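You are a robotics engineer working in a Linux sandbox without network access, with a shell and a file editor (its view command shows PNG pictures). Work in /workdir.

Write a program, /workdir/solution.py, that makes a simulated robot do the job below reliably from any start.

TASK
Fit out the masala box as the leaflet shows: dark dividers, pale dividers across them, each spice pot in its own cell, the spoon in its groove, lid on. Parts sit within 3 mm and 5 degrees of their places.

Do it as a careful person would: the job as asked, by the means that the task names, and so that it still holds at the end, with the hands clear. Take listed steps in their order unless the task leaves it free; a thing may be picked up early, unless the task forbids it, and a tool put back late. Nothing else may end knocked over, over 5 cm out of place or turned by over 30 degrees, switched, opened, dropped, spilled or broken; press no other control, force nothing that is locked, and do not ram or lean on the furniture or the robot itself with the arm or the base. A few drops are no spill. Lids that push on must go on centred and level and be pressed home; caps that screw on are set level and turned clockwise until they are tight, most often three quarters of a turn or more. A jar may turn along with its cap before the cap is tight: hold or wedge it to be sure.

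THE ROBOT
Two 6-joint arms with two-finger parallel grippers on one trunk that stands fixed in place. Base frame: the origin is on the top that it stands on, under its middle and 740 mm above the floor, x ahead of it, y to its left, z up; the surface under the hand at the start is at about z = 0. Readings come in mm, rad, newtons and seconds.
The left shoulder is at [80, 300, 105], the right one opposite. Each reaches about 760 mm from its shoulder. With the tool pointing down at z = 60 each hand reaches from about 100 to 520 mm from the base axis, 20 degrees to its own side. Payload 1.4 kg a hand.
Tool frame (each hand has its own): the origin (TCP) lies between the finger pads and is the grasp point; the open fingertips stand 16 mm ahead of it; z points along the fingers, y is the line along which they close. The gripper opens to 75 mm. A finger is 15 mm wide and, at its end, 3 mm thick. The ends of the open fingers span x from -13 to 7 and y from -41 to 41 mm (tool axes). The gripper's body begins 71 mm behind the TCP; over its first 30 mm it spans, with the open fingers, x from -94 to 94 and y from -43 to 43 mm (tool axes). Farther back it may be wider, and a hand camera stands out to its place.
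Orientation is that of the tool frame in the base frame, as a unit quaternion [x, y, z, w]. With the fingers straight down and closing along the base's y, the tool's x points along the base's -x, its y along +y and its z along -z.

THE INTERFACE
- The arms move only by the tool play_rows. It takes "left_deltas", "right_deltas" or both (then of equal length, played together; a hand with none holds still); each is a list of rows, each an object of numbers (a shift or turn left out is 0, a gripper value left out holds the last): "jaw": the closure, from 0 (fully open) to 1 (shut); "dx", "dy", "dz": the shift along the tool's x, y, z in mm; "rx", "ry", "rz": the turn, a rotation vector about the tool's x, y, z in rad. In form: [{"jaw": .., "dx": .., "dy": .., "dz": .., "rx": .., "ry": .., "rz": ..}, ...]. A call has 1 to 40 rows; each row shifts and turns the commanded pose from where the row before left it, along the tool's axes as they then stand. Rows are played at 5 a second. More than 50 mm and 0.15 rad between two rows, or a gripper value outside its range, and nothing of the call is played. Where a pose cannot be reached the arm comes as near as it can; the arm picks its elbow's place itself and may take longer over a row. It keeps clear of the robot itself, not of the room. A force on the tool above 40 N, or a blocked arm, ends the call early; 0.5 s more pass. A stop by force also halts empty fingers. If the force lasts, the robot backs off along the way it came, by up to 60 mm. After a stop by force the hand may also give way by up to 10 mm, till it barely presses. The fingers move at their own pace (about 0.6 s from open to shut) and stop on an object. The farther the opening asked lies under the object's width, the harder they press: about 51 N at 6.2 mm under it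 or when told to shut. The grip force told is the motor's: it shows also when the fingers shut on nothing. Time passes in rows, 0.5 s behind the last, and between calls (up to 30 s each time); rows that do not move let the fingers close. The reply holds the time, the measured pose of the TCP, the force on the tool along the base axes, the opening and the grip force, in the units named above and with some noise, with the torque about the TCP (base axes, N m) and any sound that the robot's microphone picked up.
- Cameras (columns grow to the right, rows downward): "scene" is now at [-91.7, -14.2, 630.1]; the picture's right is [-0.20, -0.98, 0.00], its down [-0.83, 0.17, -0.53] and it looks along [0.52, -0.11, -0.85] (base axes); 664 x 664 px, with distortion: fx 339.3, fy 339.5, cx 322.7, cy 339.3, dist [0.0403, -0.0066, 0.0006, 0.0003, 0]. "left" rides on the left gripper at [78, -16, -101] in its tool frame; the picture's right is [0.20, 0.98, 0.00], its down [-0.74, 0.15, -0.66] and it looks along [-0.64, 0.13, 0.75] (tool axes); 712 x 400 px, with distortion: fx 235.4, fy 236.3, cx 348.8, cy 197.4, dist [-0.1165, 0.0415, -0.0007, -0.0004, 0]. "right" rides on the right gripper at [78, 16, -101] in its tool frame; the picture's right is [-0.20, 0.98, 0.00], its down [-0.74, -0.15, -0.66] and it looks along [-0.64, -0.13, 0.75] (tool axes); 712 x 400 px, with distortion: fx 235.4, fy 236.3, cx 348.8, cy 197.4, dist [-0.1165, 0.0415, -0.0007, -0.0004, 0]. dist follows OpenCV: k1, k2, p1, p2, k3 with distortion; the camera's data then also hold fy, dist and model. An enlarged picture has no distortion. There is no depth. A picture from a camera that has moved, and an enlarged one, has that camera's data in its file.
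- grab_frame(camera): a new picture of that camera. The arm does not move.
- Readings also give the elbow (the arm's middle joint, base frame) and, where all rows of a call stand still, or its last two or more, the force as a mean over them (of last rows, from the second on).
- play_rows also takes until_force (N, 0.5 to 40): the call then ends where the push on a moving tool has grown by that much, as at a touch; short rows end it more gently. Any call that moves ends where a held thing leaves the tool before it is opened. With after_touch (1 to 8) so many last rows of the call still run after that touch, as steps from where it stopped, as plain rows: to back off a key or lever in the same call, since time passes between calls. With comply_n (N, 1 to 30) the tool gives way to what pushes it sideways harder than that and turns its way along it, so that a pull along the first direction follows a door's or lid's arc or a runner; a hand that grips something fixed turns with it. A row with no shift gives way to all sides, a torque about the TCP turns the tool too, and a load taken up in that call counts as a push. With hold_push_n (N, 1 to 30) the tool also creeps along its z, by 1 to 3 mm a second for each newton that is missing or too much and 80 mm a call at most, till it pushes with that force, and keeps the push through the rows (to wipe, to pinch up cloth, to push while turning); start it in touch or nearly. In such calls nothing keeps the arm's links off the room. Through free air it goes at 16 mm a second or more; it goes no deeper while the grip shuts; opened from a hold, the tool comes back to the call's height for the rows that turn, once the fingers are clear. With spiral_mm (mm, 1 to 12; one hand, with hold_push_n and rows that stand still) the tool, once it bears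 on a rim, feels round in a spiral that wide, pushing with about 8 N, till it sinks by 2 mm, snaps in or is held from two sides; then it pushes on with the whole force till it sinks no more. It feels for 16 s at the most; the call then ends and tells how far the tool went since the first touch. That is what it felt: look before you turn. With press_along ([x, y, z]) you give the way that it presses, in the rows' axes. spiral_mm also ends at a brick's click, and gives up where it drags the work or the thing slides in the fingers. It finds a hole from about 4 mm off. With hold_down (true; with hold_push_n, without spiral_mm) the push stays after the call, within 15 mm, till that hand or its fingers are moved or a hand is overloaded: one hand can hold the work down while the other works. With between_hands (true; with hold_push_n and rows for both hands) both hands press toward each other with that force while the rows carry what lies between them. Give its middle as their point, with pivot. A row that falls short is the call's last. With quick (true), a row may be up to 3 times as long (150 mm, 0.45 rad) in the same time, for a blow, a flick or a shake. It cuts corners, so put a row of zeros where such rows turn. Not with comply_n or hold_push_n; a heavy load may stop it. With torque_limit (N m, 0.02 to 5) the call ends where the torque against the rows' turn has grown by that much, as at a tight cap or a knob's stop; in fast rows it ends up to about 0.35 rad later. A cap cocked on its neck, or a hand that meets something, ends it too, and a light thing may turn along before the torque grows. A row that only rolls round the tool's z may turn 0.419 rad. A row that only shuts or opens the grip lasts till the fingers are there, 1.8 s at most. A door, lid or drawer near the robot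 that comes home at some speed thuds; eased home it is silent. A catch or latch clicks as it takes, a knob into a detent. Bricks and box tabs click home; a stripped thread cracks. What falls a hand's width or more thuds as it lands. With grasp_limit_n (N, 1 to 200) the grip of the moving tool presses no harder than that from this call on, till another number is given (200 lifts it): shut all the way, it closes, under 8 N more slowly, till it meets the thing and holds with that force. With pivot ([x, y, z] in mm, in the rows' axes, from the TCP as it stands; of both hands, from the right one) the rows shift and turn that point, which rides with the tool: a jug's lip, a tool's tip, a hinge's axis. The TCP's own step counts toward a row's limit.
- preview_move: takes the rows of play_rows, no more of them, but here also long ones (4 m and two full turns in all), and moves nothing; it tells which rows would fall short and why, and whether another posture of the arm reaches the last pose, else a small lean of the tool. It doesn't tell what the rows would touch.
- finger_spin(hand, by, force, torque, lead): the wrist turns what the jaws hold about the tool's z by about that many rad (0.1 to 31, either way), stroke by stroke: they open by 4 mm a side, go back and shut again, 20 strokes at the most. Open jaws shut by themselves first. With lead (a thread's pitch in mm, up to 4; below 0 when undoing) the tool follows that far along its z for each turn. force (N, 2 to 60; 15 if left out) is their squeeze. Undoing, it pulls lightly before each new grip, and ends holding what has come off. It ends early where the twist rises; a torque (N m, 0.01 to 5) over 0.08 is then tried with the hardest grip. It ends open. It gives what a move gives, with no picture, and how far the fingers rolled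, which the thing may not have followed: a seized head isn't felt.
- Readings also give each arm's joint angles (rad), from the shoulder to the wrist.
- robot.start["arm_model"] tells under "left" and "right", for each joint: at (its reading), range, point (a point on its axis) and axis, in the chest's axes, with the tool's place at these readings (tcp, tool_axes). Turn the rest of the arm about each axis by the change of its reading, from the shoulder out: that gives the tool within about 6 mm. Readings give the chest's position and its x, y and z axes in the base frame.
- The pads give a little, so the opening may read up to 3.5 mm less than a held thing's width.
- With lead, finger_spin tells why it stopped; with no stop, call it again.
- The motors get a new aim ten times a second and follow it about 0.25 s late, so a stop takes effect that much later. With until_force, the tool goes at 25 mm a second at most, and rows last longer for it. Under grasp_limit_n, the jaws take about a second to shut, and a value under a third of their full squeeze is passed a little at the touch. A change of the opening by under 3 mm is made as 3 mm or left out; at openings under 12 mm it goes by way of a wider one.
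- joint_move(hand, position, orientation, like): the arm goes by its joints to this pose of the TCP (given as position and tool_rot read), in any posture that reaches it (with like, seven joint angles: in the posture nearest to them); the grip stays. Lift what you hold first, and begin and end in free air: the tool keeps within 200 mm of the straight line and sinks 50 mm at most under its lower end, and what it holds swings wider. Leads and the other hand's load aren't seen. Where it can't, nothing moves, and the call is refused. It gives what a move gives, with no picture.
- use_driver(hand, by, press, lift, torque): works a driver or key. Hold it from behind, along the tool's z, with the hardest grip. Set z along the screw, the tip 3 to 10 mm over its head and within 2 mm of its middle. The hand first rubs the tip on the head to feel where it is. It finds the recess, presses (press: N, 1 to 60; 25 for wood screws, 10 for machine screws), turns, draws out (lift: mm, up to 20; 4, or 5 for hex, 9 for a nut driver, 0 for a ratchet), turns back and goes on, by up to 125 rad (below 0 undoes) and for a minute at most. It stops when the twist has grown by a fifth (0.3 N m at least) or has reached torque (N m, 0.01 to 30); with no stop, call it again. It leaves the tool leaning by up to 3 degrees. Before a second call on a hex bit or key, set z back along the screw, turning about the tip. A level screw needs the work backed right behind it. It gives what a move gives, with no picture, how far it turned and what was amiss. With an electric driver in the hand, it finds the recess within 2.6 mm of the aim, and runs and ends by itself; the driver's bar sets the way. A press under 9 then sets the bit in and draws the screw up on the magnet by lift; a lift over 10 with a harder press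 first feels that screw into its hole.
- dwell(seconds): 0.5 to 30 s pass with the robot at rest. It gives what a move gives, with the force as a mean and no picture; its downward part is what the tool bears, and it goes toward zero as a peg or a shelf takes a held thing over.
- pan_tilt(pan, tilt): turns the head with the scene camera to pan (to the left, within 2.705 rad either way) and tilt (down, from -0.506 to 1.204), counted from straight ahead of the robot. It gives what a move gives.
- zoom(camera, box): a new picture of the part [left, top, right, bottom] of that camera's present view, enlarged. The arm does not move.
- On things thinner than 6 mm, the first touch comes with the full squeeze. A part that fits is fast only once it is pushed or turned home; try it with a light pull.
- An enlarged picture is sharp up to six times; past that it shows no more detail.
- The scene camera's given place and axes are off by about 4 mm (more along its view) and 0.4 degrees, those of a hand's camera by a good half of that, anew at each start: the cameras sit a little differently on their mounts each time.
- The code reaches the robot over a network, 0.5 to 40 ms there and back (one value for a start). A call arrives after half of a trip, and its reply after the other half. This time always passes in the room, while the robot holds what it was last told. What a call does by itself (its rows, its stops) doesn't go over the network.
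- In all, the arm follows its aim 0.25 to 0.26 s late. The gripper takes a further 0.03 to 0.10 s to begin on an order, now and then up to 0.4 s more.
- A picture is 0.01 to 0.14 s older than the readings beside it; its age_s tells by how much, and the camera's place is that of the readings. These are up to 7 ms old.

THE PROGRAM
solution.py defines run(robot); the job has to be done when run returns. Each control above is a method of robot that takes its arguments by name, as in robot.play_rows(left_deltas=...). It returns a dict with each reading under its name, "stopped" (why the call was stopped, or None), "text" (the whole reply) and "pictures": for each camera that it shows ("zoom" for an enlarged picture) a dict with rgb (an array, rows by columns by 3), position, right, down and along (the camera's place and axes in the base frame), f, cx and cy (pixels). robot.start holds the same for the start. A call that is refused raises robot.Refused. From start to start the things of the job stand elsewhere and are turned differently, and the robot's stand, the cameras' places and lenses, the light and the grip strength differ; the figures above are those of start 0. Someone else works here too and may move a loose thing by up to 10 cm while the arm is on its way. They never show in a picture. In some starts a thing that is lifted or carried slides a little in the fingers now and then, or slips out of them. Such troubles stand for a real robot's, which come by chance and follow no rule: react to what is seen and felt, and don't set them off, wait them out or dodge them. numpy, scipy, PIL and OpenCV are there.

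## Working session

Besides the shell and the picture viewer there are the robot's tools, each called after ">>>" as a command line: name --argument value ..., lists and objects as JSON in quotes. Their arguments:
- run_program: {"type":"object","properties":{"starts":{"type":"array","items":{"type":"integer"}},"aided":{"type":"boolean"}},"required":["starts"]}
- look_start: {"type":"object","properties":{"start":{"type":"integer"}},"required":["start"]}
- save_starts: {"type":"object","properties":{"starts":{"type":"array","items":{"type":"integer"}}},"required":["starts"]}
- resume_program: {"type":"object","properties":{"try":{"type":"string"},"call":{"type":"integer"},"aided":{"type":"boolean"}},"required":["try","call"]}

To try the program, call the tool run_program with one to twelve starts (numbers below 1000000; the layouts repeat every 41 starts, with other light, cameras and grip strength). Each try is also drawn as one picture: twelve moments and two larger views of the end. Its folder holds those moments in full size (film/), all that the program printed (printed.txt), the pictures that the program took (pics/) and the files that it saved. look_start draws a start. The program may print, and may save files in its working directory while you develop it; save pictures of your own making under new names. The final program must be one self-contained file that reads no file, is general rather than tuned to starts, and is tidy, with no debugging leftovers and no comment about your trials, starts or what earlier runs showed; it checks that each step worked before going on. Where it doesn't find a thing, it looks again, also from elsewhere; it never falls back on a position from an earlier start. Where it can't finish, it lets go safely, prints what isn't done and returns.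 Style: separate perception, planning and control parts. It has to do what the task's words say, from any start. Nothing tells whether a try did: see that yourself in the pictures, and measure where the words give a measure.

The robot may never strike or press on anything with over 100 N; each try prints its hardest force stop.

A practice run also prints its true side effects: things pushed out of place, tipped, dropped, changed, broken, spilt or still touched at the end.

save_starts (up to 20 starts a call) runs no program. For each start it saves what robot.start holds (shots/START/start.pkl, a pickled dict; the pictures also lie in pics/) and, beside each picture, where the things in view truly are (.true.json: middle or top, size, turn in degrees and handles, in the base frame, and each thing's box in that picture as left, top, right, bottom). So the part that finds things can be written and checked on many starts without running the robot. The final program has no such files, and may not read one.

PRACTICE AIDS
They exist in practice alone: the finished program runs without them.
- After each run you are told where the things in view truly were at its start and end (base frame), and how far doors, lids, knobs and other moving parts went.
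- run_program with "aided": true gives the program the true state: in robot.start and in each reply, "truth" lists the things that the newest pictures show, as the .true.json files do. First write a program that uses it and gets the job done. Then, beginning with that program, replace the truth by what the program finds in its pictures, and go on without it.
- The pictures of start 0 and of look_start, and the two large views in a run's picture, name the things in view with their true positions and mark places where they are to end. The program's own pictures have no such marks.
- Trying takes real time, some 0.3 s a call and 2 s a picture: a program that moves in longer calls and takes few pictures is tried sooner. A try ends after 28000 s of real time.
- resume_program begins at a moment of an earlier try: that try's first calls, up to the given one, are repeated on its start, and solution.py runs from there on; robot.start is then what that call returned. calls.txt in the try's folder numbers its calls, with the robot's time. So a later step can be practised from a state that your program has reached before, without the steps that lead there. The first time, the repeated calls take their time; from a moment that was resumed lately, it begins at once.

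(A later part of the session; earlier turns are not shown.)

>>> run_program --starts '[12,21,3,8,28,29,30,31,32,33,34,35]' --aided true

```text
start 12: the program ran to its end; ended at 1653 s after 1975 calls; force stops 0; side effects: none; picture: runs/022_start12/film.png
truly, at the start (base frame, mm): wooden masala box middle [383.0, 56.0, 17.0], turned -131.0 degrees; dark divider middle [556.0, 226.0, 19.0], turned -53.0 degrees; pale divider middle [511.0, 192.0, 19.0], turned -53.0 degrees; dark divider middle [533.0, 209.0, 19.0], turned -53.0 degrees; pale divider middle [488.0, 175.0, 19.0], turned -53.0 degrees; yellow turmeric pot middle [121.0, 179.0, 21.0], turned -74.0 degrees; red chilli pot middle [764.0, 219.0, 21.0], turned -45.0 degrees; green cardamom pot middle [87.0, 71.0, 21.0], turned 146.0 degrees; black mustard pot middle [225.0, 262.0, 21.0], turned -110.0 degrees; white salt pot middle [726.0, 430.0, 21.0], turned 90.0 degrees; brown cumin pot middle [36.0, 145.0, 21.0], turned 71.0 degrees; orange mace pot middle [352.0, 356.0, 21.0], turned -88.0 degrees; pink rose petal pot middle [489.0, 382.0, 21.0], turned -137.0 degrees; beige sesame pot middle [560.0, 316.0, 21.0], turned 170.0 degrees; little wooden spice spoon middle [249.0, 143.0, 16.0], turned -137.0 degrees; glazed masala box lid middle [190.0, -127.0, 28.0], turned -50.0 degrees
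truly, at the end (base frame, mm): wooden masala box middle [384.0, 55.0, 17.0], turned -131.0 degrees; dark divider middle [418.0, 25.0, 19.0], turned 49.0 degrees; pale divider middle [378.0, 22.0, 19.0], turned -41.0 degrees; dark divider middle [374.0, 63.0, 19.0], turned 49.0 degrees; pale divider middle [415.0, 66.0, 19.0], turned -41.0 degrees; yellow turmeric pot middle [121.0, 179.0, 21.0], turned -74.0 degrees; red chilli pot middle [441.0, 7.0, 27.0], turned -116.0 degrees; green cardamom pot middle [403.0, -39.0, 27.0], turned 105.0 degrees; black mustard pot middle [398.0, 42.0, 27.0], turned 178.0 degrees; white salt pot middle [726.0, 430.0, 21.0], turned 90.0 degrees; brown cumin pot middle [315.0, 37.0, 27.0], turned -1.0 degrees; orange mace pot middle [359.0, 0.0, 27.0], turned 173.0 degrees; pink rose petal pot middle [352.0, 82.0, 27.0], turned 168.0 degrees; beige sesame pot middle [560.0, 316.0, 21.0], turned 170.0 degrees; little wooden spice spoon middle [249.0, 143.0, 16.0], turned -137.0 degrees; glazed masala box lid middle [190.0, -127.0, 28.0], turned -50.0 degrees
Stopped: not all parts could be brought to their places.
Not in place: lid, spoon, yellow pot, black pot, orange pot.
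calls 1975 real 2417s

start 21: the program ran to its end; ended at 780 s after 755 calls; force stops 0; side effects: none; picture: runs/022_start21/film.png
truly, at the start (base frame, mm): wooden masala box middle [411.0, -112.0, 17.0], turned -95.0 degrees; dark divider middle [441.0, 134.0, 19.0], turned -8.0 degrees; pale divider middle [433.0, 78.0, 19.0], turned -8.0 degrees; dark divider middle [437.0, 106.0, 19.0], turned -8.0 degrees; pale divider middle [429.0, 50.0, 19.0], turned -8.0 degrees; yellow turmeric pot middle [164.0, -208.0, 21.0], turned -2.0 degrees; red chilli pot middle [271.0, 99.0, 21.0], turned -78.0 degrees; green cardamom pot middle [264.0, -405.0, 21.0], turned 180.0 degrees; black mustard pot middle [299.0, 246.0, 21.0], turned 127.0 degrees; white salt pot middle [562.0, 307.0, 21.0], turned -134.0 degrees; brown cumin pot middle [186.0, -526.0, 21.0], turned 178.0 degrees; orange mace pot middle [104.0, 30.0, 21.0], turned -11.0 degrees; pink rose petal pot middle [499.0, 219.0, 21.0], turned 180.0 degrees; beige sesame pot middle [380.0, 297.0, 21.0], turned -101.0 degrees; little wooden spice spoon middle [203.0, -96.0, 16.0], turned -119.0 degrees; glazed masala box lid middle [420.0, -350.0, 28.0], turned 0.0 degrees
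truly, at the end (base frame, mm): wooden masala box middle [412.0, -108.0, 17.0], turned -95.0 degrees; dark divider middle [400.0, -108.0, 19.0], turned -95.0 degrees; pale divider middle [431.0, -82.0, 19.0], turned -5.0 degrees; dark divider middle [457.0, -113.0, 19.0], turned 85.0 degrees; pale divider middle [426.0, -139.0, 19.0], turned -5.0 degrees; yellow turmeric pot middle [492.0, -58.0, 27.0], turned 143.0 degrees; red chilli pot middle [486.0, -116.0, 27.0], turned -102.0 degrees; green cardamom pot middle [482.0, -172.0, 27.0], turned 116.0 degrees; black mustard pot middle [432.0, -52.0, 27.0], turned 92.0 degrees; white salt pot middle [428.0, -110.0, 27.0], turned 175.0 degrees; brown cumin pot middle [424.0, -167.0, 27.0], turned -82.0 degrees; orange mace pot middle [377.0, -48.0, 27.0], turned 59.0 degrees; pink rose petal pot middle [371.0, -104.0, 27.0], turned 144.0 degrees; beige sesame pot middle [366.0, -163.0, 27.0], turned -152.0 degrees; glazed masala box lid middle [412.0, -108.0, 52.0], turned -95.0 degrees
Stopped: not all parts could be brought to their places.
Not in place: lid.
calls 755 real 1131s

start 3: the program ran to its end; ended at 554 s after 578 calls; force stops 0; side effects: none; picture: runs/022_start3/film.png
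truly, at the start (base frame, mm): wooden masala box middle [413.0, -97.0, 17.0], turned -98.0 degrees; dark divider middle [425.0, 131.0, 19.0], turned -2.0 degrees; pale divider middle [423.0, 75.0, 19.0], turned -2.0 degrees; dark divider middle [424.0, 103.0, 19.0], turned -2.0 degrees; pale divider middle [422.0, 47.0, 19.0], turned -2.0 degrees; yellow turmeric pot middle [470.0, -281.0, 21.0], turned -48.0 degrees; red chilli pot middle [281.0, 312.0, 21.0], turned 152.0 degrees; green cardamom pot middle [168.0, -536.0, 21.0], turned 52.0 degrees; black mustard pot middle [139.0, 197.0, 21.0], turned 134.0 degrees; white salt pot middle [489.0, 309.0, 21.0], turned 30.0 degrees; brown cumin pot middle [214.0, -350.0, 21.0], turned 68.0 degrees; orange mace pot middle [200.0, 11.0, 21.0], turned -56.0 degrees; pink rose petal pot middle [257.0, 178.0, 21.0], turned -66.0 degrees; beige sesame pot middle [412.0, 220.0, 21.0], turned 169.0 degrees; little wooden spice spoon middle [182.0, -141.0, 16.0], turned -101.0 degrees; glazed masala box lid middle [413.0, -486.0, 28.0], turned -105.0 degrees
truly, at the end (base frame, mm): wooden masala box middle [412.0, -94.0, 17.0], turned -99.0 degrees; dark divider middle [399.0, -92.0, 19.0], turned -99.0 degrees; pale divider middle [432.0, -68.0, 19.0], turned -9.0 degrees; dark divider middle [456.0, -101.0, 19.0], turned 81.0 degrees; pale divider middle [423.0, -125.0, 19.0], turned -9.0 degrees; yellow turmeric pot middle [494.0, -48.0, 27.0], turned -26.0 degrees; red chilli pot middle [484.0, -105.0, 27.0], turned 54.0 degrees; green cardamom pot middle [477.0, -163.0, 27.0], turned 163.0 degrees; black mustard pot middle [438.0, -40.0, 27.0], turned -10.0 degrees; white salt pot middle [427.0, -97.0, 27.0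], turned -24.0 degrees; brown cumin pot middle [419.0, -154.0, 27.0], turned 161.0 degrees; orange mace pot middle [380.0, -32.0, 27.0], turned -109.0 degrees; pink rose petal pot middle [371.0, -89.0, 27.0], turned -90.0 degrees; beige sesame pot middle [361.0, -144.0, 27.0], turned 130.0 degrees; little wooden spice spoon middle [324.0, -80.0, 24.0], turned -99.0 degrees; glazed masala box lid middle [412.0, -94.0, 52.0], turned -99.0 degrees
The masala box is fitted out.
calls 578 real 744s

start 8: the program ran to its end; ended at 554 s after 578 calls; force stops 0; side effects: none; picture: runs/022_start8/film.png
truly, at the start (base frame, mm): wooden masala box middle [428.0, -52.0, 17.0], turned -93.0 degrees; dark divider middle [429.0, 161.0, 19.0], turned -2.0 degrees; pale divider middle [427.0, 105.0, 19.0], turned -2.0 degrees; dark divider middle [428.0, 133.0, 19.0], turned -2.0 degrees; pale divider middle [426.0, 77.0, 19.0], turned -2.0 degrees; yellow turmeric pot middle [250.0, -260.0, 21.0], turned 113.0 degrees; red chilli pot middle [526.0, 243.0, 21.0], turned 79.0 degrees; green cardamom pot middle [231.0, -383.0, 21.0], turned -96.0 degrees; black mustard pot middle [269.0, 420.0, 21.0], turned -159.0 degrees; white salt pot middle [408.0, 385.0, 21.0], turned 4.0 degrees; brown cumin pot middle [149.0, -192.0, 21.0], turned -122.0 degrees; orange mace pot middle [417.0, 217.0, 21.0], turned -2.0 degrees; pink rose petal pot middle [125.0, 99.0, 21.0], turned -112.0 degrees; beige sesame pot middle [269.0, 126.0, 21.0], turned 12.0 degrees; little wooden spice spoon middle [247.0, -96.0, 16.0], turned -124.0 degrees; glazed masala box lid middle [405.0, -294.0, 28.0], turned -4.0 degrees
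truly, at the end (base frame, mm): wooden masala box middle [428.0, -51.0, 17.0], turned -93.0 degrees; dark divider middle [473.0, -54.0, 19.0], turned -93.0 degrees; pale divider middle [442.0, -81.0, 19.0], turned -3.0 degrees; dark divider middle [416.0, -51.0, 19.0], turned -93.0 degrees; pale divider middle [445.0, -23.0, 19.0], turned -3.0 degrees; yellow turmeric pot middle [505.0, 4.0, 27.0], turned -174.0 degrees; red chilli pot middle [502.0, -53.0, 27.0], turned 32.0 degrees; green cardamom pot middle [498.0, -113.0, 27.0], turned 36.0 degrees; black mustard pot middle [447.0, 6.0, 27.0], turned 123.0 degrees; white salt pot middle [443.0, -52.0, 27.0], turned -59.0 degrees; brown cumin pot middle [442.0, -110.0, 27.0], turned -94.0 degrees; orange mace pot middle [389.0, 9.0, 27.0], turned 40.0 degrees; pink rose petal pot middle [389.0, -49.0, 27.0], turned -160.0 degrees; beige sesame pot middle [385.0, -107.0, 27.0], turned -6.0 degrees; little wooden spice spoon middle [338.0, -47.0, 24.0], turned -93.0 degrees; glazed masala box lid middle [428.0, -51.0, 52.0], turned 87.0 degrees
The masala box is fitted out.
calls 578 real 727s

start 28: the program ran to its end; ended at 589 s after 639 calls; force stops 0; side effects: none; picture: runs/022_start28/film.png
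truly, at the start (base frame, mm): wooden masala box middle [391.0, -174.0, 17.0], turned -156.0 degrees; dark divider middle [374.0, 97.0, 19.0], turned -1.0 degrees; pale divider middle [373.0, 41.0, 19.0], turned -1.0 degrees; dark divider middle [373.0, 69.0, 19.0], turned -1.0 degrees; pale divider middle [372.0, 13.0, 19.0], turned -1.0 degrees; yellow turmeric pot middle [140.0, -453.0, 21.0], turned 129.0 degrees; red chilli pot middle [213.0, 139.0, 21.0], turned 97.0 degrees; green cardamom pot middle [168.0, -272.0, 21.0], turned -79.0 degrees; black mustard pot middle [131.0, 139.0, 21.0], turned -168.0 degrees; white salt pot middle [341.0, 165.0, 21.0], turned -105.0 degrees; brown cumin pot middle [149.0, -146.0, 21.0], turned 118.0 degrees; orange mace pot middle [118.0, -17.0, 21.0], turned 27.0 degrees; pink rose petal pot middle [429.0, 179.0, 21.0], turned -179.0 degrees; beige sesame pot middle [406.0, 291.0, 21.0], turned 64.0 degrees; little wooden spice spoon middle [217.0, -142.0, 16.0], turned -91.0 degrees; glazed masala box lid middle [452.0, -461.0, 28.0], turned -178.0 degrees
truly, at the end (base frame, mm): wooden masala box middle [396.0, -175.0, 17.0], turned -156.0 degrees; dark divider middle [414.0, -216.0, 19.0], turned 24.0 degrees; pale divider middle [376.0, -202.0, 19.0], turned -66.0 degrees; dark divider middle [391.0, -164.0, 19.0], turned 24.0 degrees; pale divider middle [429.0, -178.0, 19.0], turned -66.0 degrees; yellow turmeric pot middle [479.0, -220.0, 27.0], turned 139.0 degrees; red chilli pot middle [426.0, -242.0, 27.0], turned 46.0 degrees; green cardamom pot middle [374.0, -267.0, 27.0], turned -10.0 degrees; black mustard pot middle [456.0, -167.0, 27.0], turned 51.0 degrees; white salt pot middle [401.0, -190.0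, 27.0], turned 173.0 degrees; brown cumin pot middle [350.0, -213.0, 27.0], turned 83.0 degrees; orange mace pot middle [433.0, -115.0, 27.0], turned 37.0 degrees; pink rose petal pot middle [378.0, -137.0, 27.0], turned 175.0 degrees; beige sesame pot middle [327.0, -162.0, 27.0], turned 44.0 degrees; little wooden spice spoon middle [359.0, -93.0, 24.0], turned -156.0 degrees; glazed masala box lid middle [397.0, -176.0, 52.0], turned -156.0 degrees
The masala box is fitted out.
calls 639 real 795s

start 29: the program ran to its end; ended at 627 s after 718 calls; force stops 0; side effects: none; picture: runs/022_start29/film.png
truly, at the start (base frame, mm): wooden masala box middle [407.0, 269.0, 17.0], turned -90.0 degrees; dark divider middle [338.0, 492.0, 19.0], turned -7.0 degrees; pale divider middle [331.0, 436.0, 19.0], turned -7.0 degrees; dark divider middle [335.0, 464.0, 19.0], turned -7.0 degrees; pale divider middle [328.0, 408.0, 19.0], turned -7.0 degrees; yellow turmeric pot middle [256.0, 112.0, 21.0], turned 93.0 degrees; red chilli pot middle [133.0, 437.0, 21.0], turned 33.0 degrees; green cardamom pot middle [148.0, -105.0, 21.0], turned 49.0 degrees; black mustard pot middle [175.0, 531.0, 21.0], turned -13.0 degrees; white salt pot middle [604.0, 555.0, 21.0], turned -76.0 degrees; brown cumin pot middle [111.0, 118.0, 21.0], turned 23.0 degrees; orange mace pot middle [302.0, 577.0, 21.0], turned 110.0 degrees; pink rose petal pot middle [253.0, 672.0, 21.0], turned -89.0 degrees; beige sesame pot middle [361.0, 688.0, 21.0], turned -2.0 degrees; little wooden spice spoon middle [209.0, 235.0, 16.0], turned -128.0 degrees; glazed masala box lid middle [410.0, 18.0, 28.0], turned 4.0 degrees
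truly, at the end (base frame, mm): wooden masala box middle [408.0, 269.0, 17.0], turned -90.0 degrees; dark divider middle [453.0, 268.0, 19.0], turned -90.0 degrees; pale divider middle [424.0, 239.0, 19.0], turned 0.0 degrees; dark divider middle [395.0, 268.0, 19.0], turned -90.0 degrees; pale divider middle [424.0, 297.0, 19.0], turned 0.0 degrees; yellow turmeric pot middle [483.0, 328.0, 27.0], turned 110.0 degrees; red chilli pot middle [484.0, 269.0, 27.0], turned 139.0 degrees; green cardamom pot middle [483.0, 212.0, 27.0], turned 64.0 degrees; black mustard pot middle [425.0, 326.0, 27.0], turned -90.0 degrees; white salt pot middle [425.0, 268.0, 27.0], turned -58.0 degrees; brown cumin pot middle [424.0, 210.0, 27.0], turned 23.0 degrees; orange mace pot middle [367.0, 326.0, 27.0], turned 66.0 degrees; pink rose petal pot middle [366.0, 269.0, 27.0], turned 166.0 degrees; beige sesame pot middle [366.0, 211.0, 27.0], turned -106.0 degrees; little wooden spice spoon middle [318.0, 268.0, 24.0], turned -90.0 degrees; glazed masala box lid middle [409.0, 268.0, 52.0], turned 90.0 degrees
The masala box is fitted out.
calls 718 real 929s

start 30: the program ran to its end; ended at 658 s after 673 calls; force stops 0; side effects: none; picture: runs/022_start30/film.png
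truly, at the start (base frame, mm): wooden masala box middle [417.0, -50.0, 17.0], turned -100.0 degrees; dark divider middle [448.0, 184.0, 19.0], turned -7.0 degrees; pale divider middle [441.0, 128.0, 19.0], turned -7.0 degrees; dark divider middle [444.0, 156.0, 19.0], turned -7.0 degrees; pale divider middle [438.0, 100.0, 19.0], turned -7.0 degrees; yellow turmeric pot middle [134.0, 5.0, 21.0], turned 8.0 degrees; red chilli pot middle [375.0, 280.0, 21.0], turned 117.0 degrees; green cardamom pot middle [219.0, -338.0, 21.0], turned -89.0 degrees; black mustard pot middle [222.0, 361.0, 21.0], turned -48.0 degrees; white salt pot middle [460.0, 399.0, 21.0], turned -176.0 degrees; brown cumin pot middle [164.0, -225.0, 21.0], turned -6.0 degrees; orange mace pot middle [287.0, 248.0, 21.0], turned -60.0 degrees; pink rose petal pot middle [205.0, 99.0, 21.0], turned -16.0 degrees; beige sesame pot middle [489.0, 311.0, 21.0], turned 4.0 degrees; little wooden spice spoon middle [219.0, -47.0, 16.0], turned -108.0 degrees; glazed masala box lid middle [399.0, -348.0, 28.0], turned -79.0 degrees
truly, at the end (base frame, mm): wooden masala box middle [417.0, -49.0, 17.0], turned -100.0 degrees; dark divider middle [462.0, -56.0, 19.0], turned -100.0 degrees; pale divider middle [428.0, -79.0, 19.0], turned -10.0 degrees; dark divider middle [404.0, -46.0, 19.0], turned -100.0 degrees; pale divider middle [438.0, -22.0, 19.0], turned -10.0 degrees; yellow turmeric pot middle [499.0, -5.0, 27.0], turned -32.0 degrees; red chilli pot middle [491.0, -60.0, 27.0], turned 47.0 degrees; green cardamom pot middle [481.0, -118.0, 27.0], turned -113.0 degrees; black mustard pot middle [443.0, 5.0, 27.0], turned 152.0 degrees; white salt pot middle [434.0, -52.0, 27.0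], turned 115.0 degrees; brown cumin pot middle [424.0, -108.0, 27.0], turned 104.0 degrees; orange mace pot middle [386.0, 16.0, 27.0], turned -115.0 degrees; pink rose petal pot middle [377.0, -41.0, 27.0], turned -56.0 degrees; beige sesame pot middle [366.0, -98.0, 27.0], turned -51.0 degrees; glazed masala box lid middle [417.0, -48.0, 52.0], turned -100.0 degrees
The masala box is fitted out.
calls 673 real 870s

start 31: the program ran to its end; ended at 654 s after 696 calls; force stops 0; side effects: none; picture: runs/022_start31/film.png
truly, at the start (base frame, mm): wooden masala box middle [386.0, -128.0, 17.0], turned -89.0 degrees; dark divider middle [437.0, 113.0, 19.0], turned 8.0 degrees; pale divider middle [445.0, 57.0, 19.0], turned 8.0 degrees; dark divider middle [441.0, 85.0, 19.0], turned 8.0 degrees; pale divider middle [449.0, 30.0, 19.0], turned 8.0 degrees; red chilli pot middle [287.0, 25.0, 21.0], turned 115.0 degrees; green cardamom pot middle [161.0, -513.0, 21.0], turned 124.0 degrees; black mustard pot middle [479.0, 256.0, 21.0], turned -16.0 degrees; white salt pot middle [197.0, 169.0, 21.0], turned 112.0 degrees; brown cumin pot middle [154.0, -203.0, 21.0], turned -164.0 degrees; orange mace pot middle [124.0, -114.0, 21.0], turned -91.0 degrees; pink rose petal pot middle [273.0, 129.0, 21.0], turned 93.0 degrees; beige sesame pot middle [335.0, 221.0, 21.0], turned 108.0 degrees; little wooden spice spoon middle [225.0, -133.0, 16.0], turned -94.0 degrees; glazed masala box lid middle [418.0, -424.0, 28.0], turned 19.0 degrees; divider rest middle [443.0, 71.0, 8.0], turned -82.0 degrees
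truly, at the end (base frame, mm): wooden masala box middle [386.0, -128.0, 17.0], turned -89.0 degrees; dark divider middle [374.0, -128.0, 19.0], turned -89.0 degrees; pale divider middle [404.0, -156.0, 19.0], turned 1.0 degrees; dark divider middle [432.0, -127.0, 19.0], turned 91.0 degrees; pale divider middle [402.0, -99.0, 19.0], turned 1.0 degrees; yellow turmeric pot middle [459.0, -68.0, 27.0], turned 161.0 degrees; red chilli pot middle [461.0, -127.0, 27.0], turned 117.0 degrees; green cardamom pot middle [461.0, -185.0, 27.0], turned -179.0 degrees; black mustard pot middle [401.0, -70.0, 27.0], turned -44.0 degrees; white salt pot middle [403.0, -128.0, 27.0], turned 84.0 degrees; brown cumin pot middle [405.0, -186.0, 27.0], turned 61.0 degrees; orange mace pot middle [343.0, -71.0, 27.0], turned -149.0 degrees; pink rose petal pot middle [345.0, -129.0, 27.0], turned 80.0 degrees; beige sesame pot middle [346.0, -188.0, 27.0], turned 95.0 degrees; glazed masala box lid middle [387.0, -128.0, 52.0], turned 91.0 degrees
The masala box is fitted out.
calls 696 real 884s

start 32: the program ran to its end; ended at 550 s after 591 calls; force stops 0; side effects: none; picture: runs/022_start32/film.png
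truly, at the start (base frame, mm): wooden masala box middle [406.0, 35.0, 17.0], turned -90.0 degrees; dark divider middle [405.0, 291.0, 19.0], turned -20.0 degrees; pale divider middle [387.0, 238.0, 19.0], turned -20.0 degrees; dark divider middle [396.0, 264.0, 19.0], turned -20.0 degrees; pale divider middle [377.0, 212.0, 19.0], turned -20.0 degrees; yellow turmeric pot middle [256.0, -121.0, 21.0], turned 45.0 degrees; red chilli pot middle [197.0, 451.0, 21.0], turned 60.0 degrees; green cardamom pot middle [262.0, -310.0, 21.0], turned -33.0 degrees; black mustard pot middle [141.0, 101.0, 21.0], turned 126.0 degrees; white salt pot middle [477.0, 548.0, 21.0], turned -24.0 degrees; brown cumin pot middle [97.0, -91.0, 21.0], turned -167.0 degrees; orange mace pot middle [152.0, 208.0, 21.0], turned -74.0 degrees; pink rose petal pot middle [271.0, 351.0, 21.0], turned 174.0 degrees; beige sesame pot middle [346.0, 430.0, 21.0], turned -126.0 degrees; little wooden spice spoon middle [197.0, -13.0, 16.0], turned -113.0 degrees; glazed masala box lid middle [475.0, -315.0, 28.0], turned -170.0 degrees
truly, at the end (base frame, mm): wooden masala box middle [406.0, 35.0, 17.0], turned -90.0 degrees; dark divider middle [451.0, 35.0, 19.0], turned -90.0 degrees; pale divider middle [422.0, 64.0, 19.0], turned 0.0 degrees; dark divider middle [393.0, 35.0, 19.0], turned -90.0 degrees; pale divider middle [422.0, 5.0, 19.0], turned 0.0 degrees; yellow turmeric pot middle [480.0, 95.0, 27.0], turned 76.0 degrees; red chilli pot middle [481.0, 37.0, 27.0], turned -90.0 degrees; green cardamom pot middle [481.0, -23.0, 27.0], turned 72.0 degrees; black mustard pot middle [422.0, 94.0, 27.0], turned 156.0 degrees; white salt pot middle [423.0, 35.0, 27.0], turned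 -100.0 degrees; brown cumin pot middle [422.0, -24.0, 27.0], turned 178.0 degrees; orange mace pot middle [364.0, 92.0, 27.0], turned -59.0 degrees; pink rose petal pot middle [364.0, 36.0, 27.0], turned 9.0 degrees; beige sesame pot middle [365.0, -22.0, 27.0], turned 159.0 degrees; little wooden spice spoon middle [316.0, 34.0, 24.0], turned -90.0 degrees; glazed masala box lid middle [406.0, 35.0, 52.0], turned -90.0 degrees
The masala box is fitted out.
calls 591 real 735s

start 33: the program ran to its end; ended at 961 s after 1058 calls; force stops 0; side effects: none; picture: runs/022_start33/film.png
truly, at the start (base frame, mm): wooden masala box middle [408.0, -56.0, 17.0], turned -98.0 degrees; dark divider middle [421.0, 234.0, 19.0], turned 2.0 degrees; pale divider middle [423.0, 178.0, 19.0], turned 2.0 degrees; dark divider middle [422.0, 206.0, 19.0], turned 2.0 degrees; pale divider middle [424.0, 150.0, 19.0], turned 2.0 degrees; yellow turmeric pot middle [106.0, -35.0, 21.0], turned -5.0 degrees; red chilli pot middle [562.0, 396.0, 21.0], turned 100.0 degrees; green cardamom pot middle [165.0, -436.0, 21.0], turned -91.0 degrees; black mustard pot middle [622.0, 211.0, 21.0], turned -70.0 degrees; white salt pot middle [109.0, 59.0, 21.0], turned -116.0 degrees; brown cumin pot middle [186.0, -235.0, 21.0], turned -33.0 degrees; orange mace pot middle [238.0, 325.0, 21.0], turned 45.0 degrees; pink rose petal pot middle [567.0, 312.0, 21.0], turned 29.0 degrees; beige sesame pot middle [388.0, 313.0, 21.0], turned -23.0 degrees; little wooden spice spoon middle [240.0, -118.0, 16.0], turned -87.0 degrees; glazed masala box lid middle [412.0, -347.0, 28.0], turned -9.0 degrees
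truly, at the end (base frame, mm): wooden masala box middle [408.0, -56.0, 17.0], turned -98.0 degrees; dark divider middle [452.0, -63.0, 19.0], turned -98.0 degrees; pale divider middle [419.0, -87.0, 19.0], turned -8.0 degrees; dark divider middle [395.0, -54.0, 19.0], turned -99.0 degrees; pale divider middle [428.0, -30.0, 19.0], turned -8.0 degrees; yellow turmeric pot middle [490.0, -10.0, 27.0], turned -42.0 degrees; red chilli pot middle [481.0, -65.0, 27.0], turned 16.0 degrees; green cardamom pot middle [474.0, -124.0, 27.0], turned -40.0 degrees; black mustard pot middle [433.0, 0.0, 27.0], turned -64.0 degrees; white salt pot middle [424.0, -59.0, 27.0], turned -156.0 degrees; brown cumin pot middle [415.0, -115.0, 27.0], turned -71.0 degrees; orange mace pot middle [376.0, 8.0, 27.0], turned -99.0 degrees; pink rose petal pot middle [368.0, -48.0, 27.0], turned -25.0 degrees; beige sesame pot middle [358.0, -107.0, 27.0], turned -77.0 degrees; little wooden spice spoon middle [319.0, -43.0, 24.0], turned -99.0 degrees; glazed masala box lid middle [429.0, -225.0, 58.0], turned 31.0 degrees
Stopped: not all parts could be brought to their places.
Not in place: lid.
calls 1058 real 1254s

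start 34: the program ran to its end; ended at 610 s after 616 calls; force stops 0; side effects: none; picture: runs/022_start34/film.png
truly, at the start (base frame, mm): wooden masala box middle [411.0, -155.0, 17.0], turned -92.0 degrees; dark divider middle [334.0, 64.0, 19.0], turned -7.0 degrees; pale divider middle [327.0, 8.0, 19.0], turned -7.0 degrees; dark divider middle [330.0, 36.0, 19.0], turned -7.0 degrees; pale divider middle [323.0, -19.0, 19.0], turned -7.0 degrees; yellow turmeric pot middle [158.0, -496.0, 21.0], turned 102.0 degrees; red chilli pot middle [338.0, 359.0, 21.0], turned -102.0 degrees; black mustard pot middle [91.0, -139.0, 21.0], turned -18.0 degrees; white salt pot middle [654.0, 187.0, 21.0], turned 56.0 degrees; brown cumin pot middle [181.0, -306.0, 21.0], turned -135.0 degrees; orange mace pot middle [387.0, 274.0, 21.0], turned 95.0 degrees; pink rose petal pot middle [475.0, 193.0, 21.0], turned -99.0 degrees; beige sesame pot middle [95.0, 71.0, 21.0], turned -21.0 degrees; little wooden spice spoon middle [179.0, -103.0, 16.0], turned -73.0 degrees; glazed masala box lid middle [388.0, -466.0, 28.0], turned 1.0 degrees; divider rest middle [329.0, 22.0, 8.0], turned -97.0 degrees
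truly, at the end (base frame, mm): wooden masala box middle [412.0, -155.0, 17.0], turned -92.0 degrees; dark divider middle [457.0, -156.0, 19.0], turned 88.0 degrees; pale divider middle [427.0, -184.0, 19.0], turned -2.0 degrees; dark divider middle [399.0, -154.0, 19.0], turned 88.0 degrees; pale divider middle [429.0, -126.0, 19.0], turned -2.0 degrees; yellow turmeric pot middle [490.0, -98.0, 27.0], turned -154.0 degrees; red chilli pot middle [485.0, -157.0, 27.0], turned -164.0 degrees; green cardamom pot middle [484.0, -214.0, 27.0], turned 53.0 degrees; black mustard pot middle [429.0, -97.0, 27.0], turned 40.0 degrees; white salt pot middle [428.0, -155.0, 27.0], turned 24.0 degrees; brown cumin pot middle [426.0, -211.0, 27.0], turned -137.0 degrees; orange mace pot middle [372.0, -95.0, 27.0], turned 63.0 degrees; pink rose petal pot middle [369.0, -153.0, 27.0], turned -131.0 degrees; beige sesame pot middle [368.0, -211.0, 27.0], turned -53.0 degrees; glazed masala box lid middle [413.0, -154.0, 52.0], turned 88.0 degrees
The masala box is fitted out.
calls 616 real 795s

start 35: the program ran to its end; ended at 762 s after 878 calls; force stops 0; side effects: none; picture: runs/022_start35/film.png
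truly, at the start (base frame, mm): wooden masala box middle [381.0, 62.0, 17.0], turned 180.0 degrees; dark divider middle [421.0, 301.0, 19.0], turned -2.0 degrees; pale divider middle [419.0, 245.0, 19.0], turned -2.0 degrees; dark divider middle [420.0, 273.0, 19.0], turned -2.0 degrees; pale divider middle [418.0, 217.0, 19.0], turned -2.0 degrees; yellow turmeric pot middle [255.0, -144.0, 21.0], turned -9.0 degrees; red chilli pot middle [162.0, 456.0, 21.0], turned 10.0 degrees; green cardamom pot middle [172.0, -227.0, 21.0], turned -21.0 degrees; black mustard pot middle [154.0, 167.0, 21.0], turned 29.0 degrees; white salt pot middle [529.0, 361.0, 21.0], turned 120.0 degrees; brown cumin pot middle [115.0, -55.0, 21.0], turned -90.0 degrees; orange mace pot middle [274.0, 377.0, 21.0], turned -93.0 degrees; pink rose petal pot middle [467.0, 450.0, 21.0], turned 129.0 degrees; beige sesame pot middle [219.0, 264.0, 21.0], turned -121.0 degrees; little wooden spice spoon middle [233.0, 114.0, 16.0], turned -81.0 degrees; glazed masala box lid middle [407.0, -244.0, 28.0], turned 0.0 degrees
truly, at the end (base frame, mm): wooden masala box middle [383.0, 62.0, 17.0], turned 179.0 degrees; dark divider middle [382.0, 16.0, 19.0], turned -1.0 degrees; pale divider middle [353.0, 46.0, 19.0], turned -91.0 degrees; dark divider middle [383.0, 74.0, 19.0], turned 0.0 degrees; pale divider middle [412.0, 45.0, 19.0], turned -90.0 degrees; yellow turmeric pot middle [441.0, -14.0, 27.0], turned 9.0 degrees; red chilli pot middle [382.0, -14.0, 27.0], turned -20.0 degrees; green cardamom pot middle [325.0, -14.0, 27.0], turned 144.0 degrees; black mustard pot middle [442.0, 44.0, 27.0], turned 119.0 degrees; white salt pot middle [382.0, 44.0, 27.0], turned 60.0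 degrees; brown cumin pot middle [325.0, 46.0, 27.0], turned -60.0 degrees; orange mace pot middle [440.0, 102.0, 27.0], turned 146.0 degrees; pink rose petal pot middle [383.0, 102.0, 27.0], turned 55.0 degrees; beige sesame pot middle [324.0, 104.0, 27.0], turned 164.0 degrees; little wooden spice spoon middle [383.0, 151.0, 24.0], turned 179.0 degrees; glazed masala box lid middle [382.0, 61.0, 52.0], turned 0.0 degrees
The masala box is fitted out.
calls 878 real 1118s
```

```bash
cd /workdir/dev; ls; ls s; wc -l s/*.py; ls ../runs | tail -30
```

```text
C8.pkl
a.png
a1.py
a2.py
a3.py
a4.py
a5.py
a6.py
a7.pkl
a7.py
a8.py
a9.py
b.png
base.py
build.sh
cam.py
chk.py
dims.py
e1.py
e2.py
e3.py
ed.py
fing.py
fit0.py
hook.py
kin0.py
m1.png
m2.png
mk.py
mont.py
p1.py
q1.py
q10.py
q11.py
q2.py
q3.py
q4.py
q5.py
q6.py
q7.py
q8.py
q9.py
res1.pkl
res2.pkl
rp.py
rr.py
s
s_014
s_015
s_016
s_018
s_021
sight.pkl
sm.py
sol.py
summ.py
t1.py
t2.py
t3.py
t4.py
tile.py
tl.py
tt.py
u1.py
u10.py
u11.py
u12.py
u13.py
u2.py
u3.py
u4.py
u5.py
u6.py
u7.py
u8.py
u9.py
v1.py
v2.py
v3.py
v4.py
w1.py
w2.py
w3.py
w4.py
w5.py
w6.py
w7.py
x
10_geometry.py
20_kit.py
25_estimate.py
30_arms.py
35_world.py
40_fitting.py
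45_search.py
50_eyes.py
60_planning.py
70_control.py
80_job.py
   206 s/10_geometry.py
    74 s/20_kit.py
    51 s/25_estimate.py
   156 s/30_arms.py
   104 s/35_world.py
   223 s/40_fitting.py
   131 s/45_search.py
   351 s/50_eyes.py
   361 s/60_planning.py
   139 s/70_control.py
   366 s/80_job.py
  2162 total
019_start13
019_start3
019_start8
020_start1
020_start11
020_start13
021_start16
021_start17
021_start18
021_start19
021_start20
021_start21
021_start22
021_start23
021_start24
021_start25
021_start26
021_start27
022_start12
022_start21
022_start28
022_start29
022_start3
022_start30
022_start31
022_start32
022_start33
022_start34
022_start35
022_start8
```

```bash
cd /workdir/dev; cat chk.py; cat sm.py
```

```text
# final errors from the END truth lines (aided) or from a pasted 'truly, at the end' text
import sys,re,glob,numpy as np
ROWS=(("yellow","red","green"),("black","white","brown"),("orange","pink","beige"))
def check(T):
    if 'wooden masala box' not in T: return 'no box'
    b=T['wooden masala box'][0];a=np.radians(b[3]);R=np.array([[np.cos(a),np.sin(a)],[-np.sin(a),np.cos(a)]]);E={}
    for n,L in T.items():
        for i,t in enumerate(L):
            p=R@(np.array(t[:2])-b[:2]);yaw=t[3]-b[3]
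            if n=='dark divider': E[f'dark{i}']=(p[0],abs(p[1]-16)-29,t[2]-19,(yaw+90)%180-90)
            elif n=='pale divider': E[f'pale{i}']=(abs(p[0])-29,p[1]-16,t[2]-19,yaw%180-90)
            elif n.endswith('pot'):
                c=n.split()[0];r=[k for k in range(3) if c in ROWS[k]][0];E[c]=(p[0]-(ROWS[r].index(c)-1)*58,p[1]-16-(1-r)*58,t[2]-27,0)
            elif 'spice spoon' in n: E['spoon']=(p[0],p[1]+90.5,t[2]-24,(yaw+180)%360-180)
            elif 'lid' in n: E['lid']=(p[0],p[1],t[2]-52,(yaw+90)%180-90)
    d={k:np.linalg.norm(v[:3]) for k,v in E.items()};w=sorted(d,key=d.get)[::-1][:3]
    return f"n={len(E)} pots rms {np.sqrt(np.mean([d[c]**2 for r in ROWS for c in r if c in d])):.1f} worst "+' '.join(f'{k} {d[k]:.1f}' for k in w)+f" | spoon {d.get('spoon',99):.1f} yaw {max(abs(v[3]) for v in E.values()):.0f} z {max(abs(v[2]) for v in E.values()):.0f}"
if __name__=='__main__':
  for pat in sys.argv[1:]:
    for d in sorted(glob.glob(f'/workdir/runs/{pat}*')):
        T={}
        for l in open(d+'/log.txt'):
            m=re.match(r'END (.*) \[(.*)\] (\S+) (\S+)',l)
            if m: T.setdefault(m[1],[]).append([*map(float,m[2].split(',')),float(m[3])])
        print(d.split('/')[-1],check(T))
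# compact summary of runs
import sys,re,glob
for pat in sys.argv[1:]:
  for d in sorted(glob.glob(f'/workdir/runs/{pat}*')):
    try: L=open(d+'/log.txt').read().split('\n')
    except Exception: print(d,'no log');continue
    o=d.split('/')[-1]+': '
    for l in L:
        if l.startswith('== check'): w=l.split();o+=f' |{w[4] if len(w)>4 else ""}@{w[3]} '
        elif l.startswith('>> take '): m=re.search(r'\[(\w)\w+ tilt (\S+)',l);o+=m[1]+m[2]+' '
        elif l.startswith('   line'): o+='.'
        elif l.startswith('   sink'): m=re.search(r'over (\S+) limit (\S+)',l);o+='v' if float(m[1])<float(m[2]) else 'x'
        elif l.startswith('   centre'): o+='c'
        elif l.startswith('   TRUTH'): o+='<'+l[9:]+'>'
        elif 'preview_move NO' in l: o+='n'
        elif l.startswith('   gone'): o+='('+l[3:]+')'
        elif l.startswith('Traceback'): o+=' TB '
        elif l.startswith('   SLID'): o+='S'
        elif l.startswith('!!'): o+='{'+l[11:]+'}'
        elif 'STOPPED' in l: o+='{STOP '+l.split('STOPPED')[1][:60]+'}'
        elif ' TXT ' in l: o+='{'+l.split(' TXT ')[1][:70]+'}'
    print(o)
```

```bash
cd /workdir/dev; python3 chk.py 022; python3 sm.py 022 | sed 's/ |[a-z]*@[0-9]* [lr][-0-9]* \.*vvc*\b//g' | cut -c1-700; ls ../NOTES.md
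```

```text
022_start12 n=15 pots rms 250.0 worst white 507.4 yellow 379.5 beige 370.5 | spoon 73.0 yaw 81 z 24
022_start21 n=15 pots rms 1.4 worst orange 2.3 yellow 1.8 pale0 1.6 | spoon 1.2 yaw 0 z 0
022_start28 n=15 pots rms 1.4 worst orange 2.2 beige 2.1 white 1.6 | spoon 0.7 yaw 0 z 0
022_start29 n=15 pots rms 1.3 worst red 2.0 black 1.4 white 1.4 | spoon 1.1 yaw 0 z 0
022_start3 n=15 pots rms 1.2 worst orange 1.9 pink 1.6 spoon 1.4 | spoon 1.4 yaw 0 z 0
022_start30 n=15 pots rms 1.3 worst red 2.2 brown 1.6 spoon 1.6 | spoon 1.6 yaw 0 z 0
022_start31 n=15 pots rms 1.1 worst brown 2.0 pale0 1.7 beige 1.6 | spoon 1.5 yaw 0 z 0
022_start32 n=15 pots rms 1.4 worst red 2.2 yellow 2.0 beige 1.4 | spoon 1.1 yaw 0 z 0
022_start33 n=15 pots rms 1.4 worst lid 170.4 pink 2.7 orange 1.7 | spoon 0.7 yaw 51 z 6
022_start34 n=15 pots rms 1.5 worst yellow 2.6 brown 2.5 green 1.5 | spoon 1.0 yaw 0 z 0
022_start35 n=15 pots rms 2.1 worst green 3.3 spoon 2.2 white 2.1 | spoon 2.2 yaw 1 z 0
022_start8 n=15 pots rms 1.5 worst pink 2.9 beige 2.0 red 1.9 | spoon 0.8 yaw 0 z 0
022_start12:  |dark@201 l23 ...xxx.xxx..vv |pale@262 l23 ..xxx..xxvv |pale@310 l23 ..xxvv |yellow@347  |red@438 l60 l16 ......vvccc |black@558 l8 {the black pot is not where it was}(gone orange pot) |white@737 l8 <black mustard pot [225.0, 263.0, 21.0] -> [223.0, 263.0, 66.0] yaw -111.0->-111.0 tilt 0><black mustard pot [223.0, 263.0, 66.0] -> [395.0, 46.0, 87.0] yaw -111.0->179.0 tilt 0>.<black mustard pot [395.0, 46.0, 87.0] -> [396.0, 44.0, 61.0] yaw 179.0->178.0 tilt 0>.<black mustard pot [396.0, 44.0, 61.0] -> [397.0, 43.0, 48.0] yaw 178.0->178.0 tilt 0>v<black mustard pot [397.0, 43.0, 48.0] -> [395.0, 44.0, 27.0] yaw 178.0->178.0 tilt 0>vcccS |brown@776 l8 <orange mace pot [352.0, 356
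022_start21:  |dark@81 r36 ....xvv |pale@135 l30 ....vxv |pale@171 r23 ..xxx..Sxxvv |yellow@225 r-20 ...vxvc |red@260 r16 <red chilli pot [271.0, 99.0, 21.0] -> [227.0, 124.0, 21.0] yaw -78.0->-82.0 tilt 0>{the red pot is not where it was}r16 ...vvccc |orange@459 r0 ...vvccS |beige@526 l30 ...vvcS |spoon@597 r0 ...vvcccn{the lid does not show in its place}{no arm can bring the lid to its place}{no arm can bring the lid to its place}{no arm can bring the lid to its place}{no arm can bring the lid to its place}{no arm can bring the lid to its place}{no arm can bring the lid to its place} |lid@697 {no arm can bring the lid to its place}{no arm can bring the lid to its place}{no arm can bring th
022_start28:  |dark@28 r23 ..xvv |dark@72 r23 ..xvv |pale@109 r23 ...xxx...vv |pale@158 r23 ..xxx...xxvv |beige@525 l30 ...vvcccS |spoon@567 r0 ....xvvc
022_start29:  |pale@180 l23 ...vSv |pale@211 l23 ..xxvv |yellow@247 l8 <yellow turmeric pot [256.0, 112.0, 21.0] -> [257.0, 196.0, 21.0] yaw 93.0->95.0 tilt 0>{the yellow pot is not where it was}l8 ..vvcc{the white pot does not show in its place}
022_start3:  |pale@138 l23 S...vv |pale@168 r23 ..xxvSv |green@274 r16 ..vvccS |beige@475 l30 ....vvcSSS |lid@547 r16 ...xvv
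022_start30:  |dark@33 l36 ...xvv |pale@151 l23 ..xxx...xxvv |green@289 r-10 ...vvcccS |brown@404 r8 <brown cumin pot [164.0, -225.0, 21.0] -> [163.0, -279.0, 21.0] yaw -6.0->-7.0 tilt 0><brown cumin pot [162.0, -281.0, 21.0] -> [162.0, -308.0, 21.0] yaw -7.0->-7.0 tilt 0>{right hand out of reach, approached as far as the arm can: row 4 (row }{the brown pot is not where it was}r-10 r8 ...vvcS |spoon@585 r0 ......xvvccc
022_start31:  |dark@32 l23 ....xxx...xvSv |pale@143 r23 ...Sxxx...vv |pale@193 r23 ....xxvv |brown@416 r0 ..vvcS |beige@498 r36 ..vvccSSSS |brown@534 r8 ..vvcccS |green@574 r8 .....vvcccS
022_start32:  |dark@33 l23 ....xvv |dark@81 l23 ....xxvv |yellow@187 l16 ..vvcccS |beige@479 l16 .....vvccS
022_start33:  |dark@33 l36 ....xvSv |dark@82 l23 ....xxx..xxvv |pale@172 l23 ..xvv |yellow@205 r23 {STOP  stopped in row 6 (right hand): the held thing left the tool}{the load slipped out of the right hand}r23 ....vSvcccS |orange@476 l16 {STOP  stopped in row 5 (left hand): the held thing left the tool;}{the load slipped out of the left hand}l16 ......vvccc |pink@552 l23 ....xvvc |beige@589 l23 ....vvccSSSSSS |lid@671 r16 {STOP  stopped in row 11 (right hand): the held thing left the too}{stopped in row 11 (right hand): the held thing left the tool; the commanded pose is now the measured one} |lid@818  |lid@938 {not all parts could be brought to their places}
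022_start34:  |dark@34 r23 ...xxvv |pale@113 r23 ..xxx..xvv |pale@158 r23 ..xvv |red@223 l16 r16 ...vvccc |beige@513 r8 ...vvcSS
022_start35:  |dark@159 l23 ..vSv |dark@200 l23 ..xxx.xxx..vv |pale@258 l23 ..xvv |pale@288 l23 ...xxx..xxx.xxx....vv |yellow@370 l16 {STOP  stopped in row 6 (left hand): the held thing left the tool;}{the load slipped out of the left hand}l16 ...vvccc |black@590 l-10 ..vvcccS |white@628 l16 ..vvccS |brown@661 l8 ..vvcccS |orange@700 l8 ..vvcS |beige@769 l0 ..vvcccSSSSS
022_start8:  |pale@110 l30 ...vxv |yellow@179 r30 ....vxccc |beige@473 r16 ..xvvc
../NOTES.md
```

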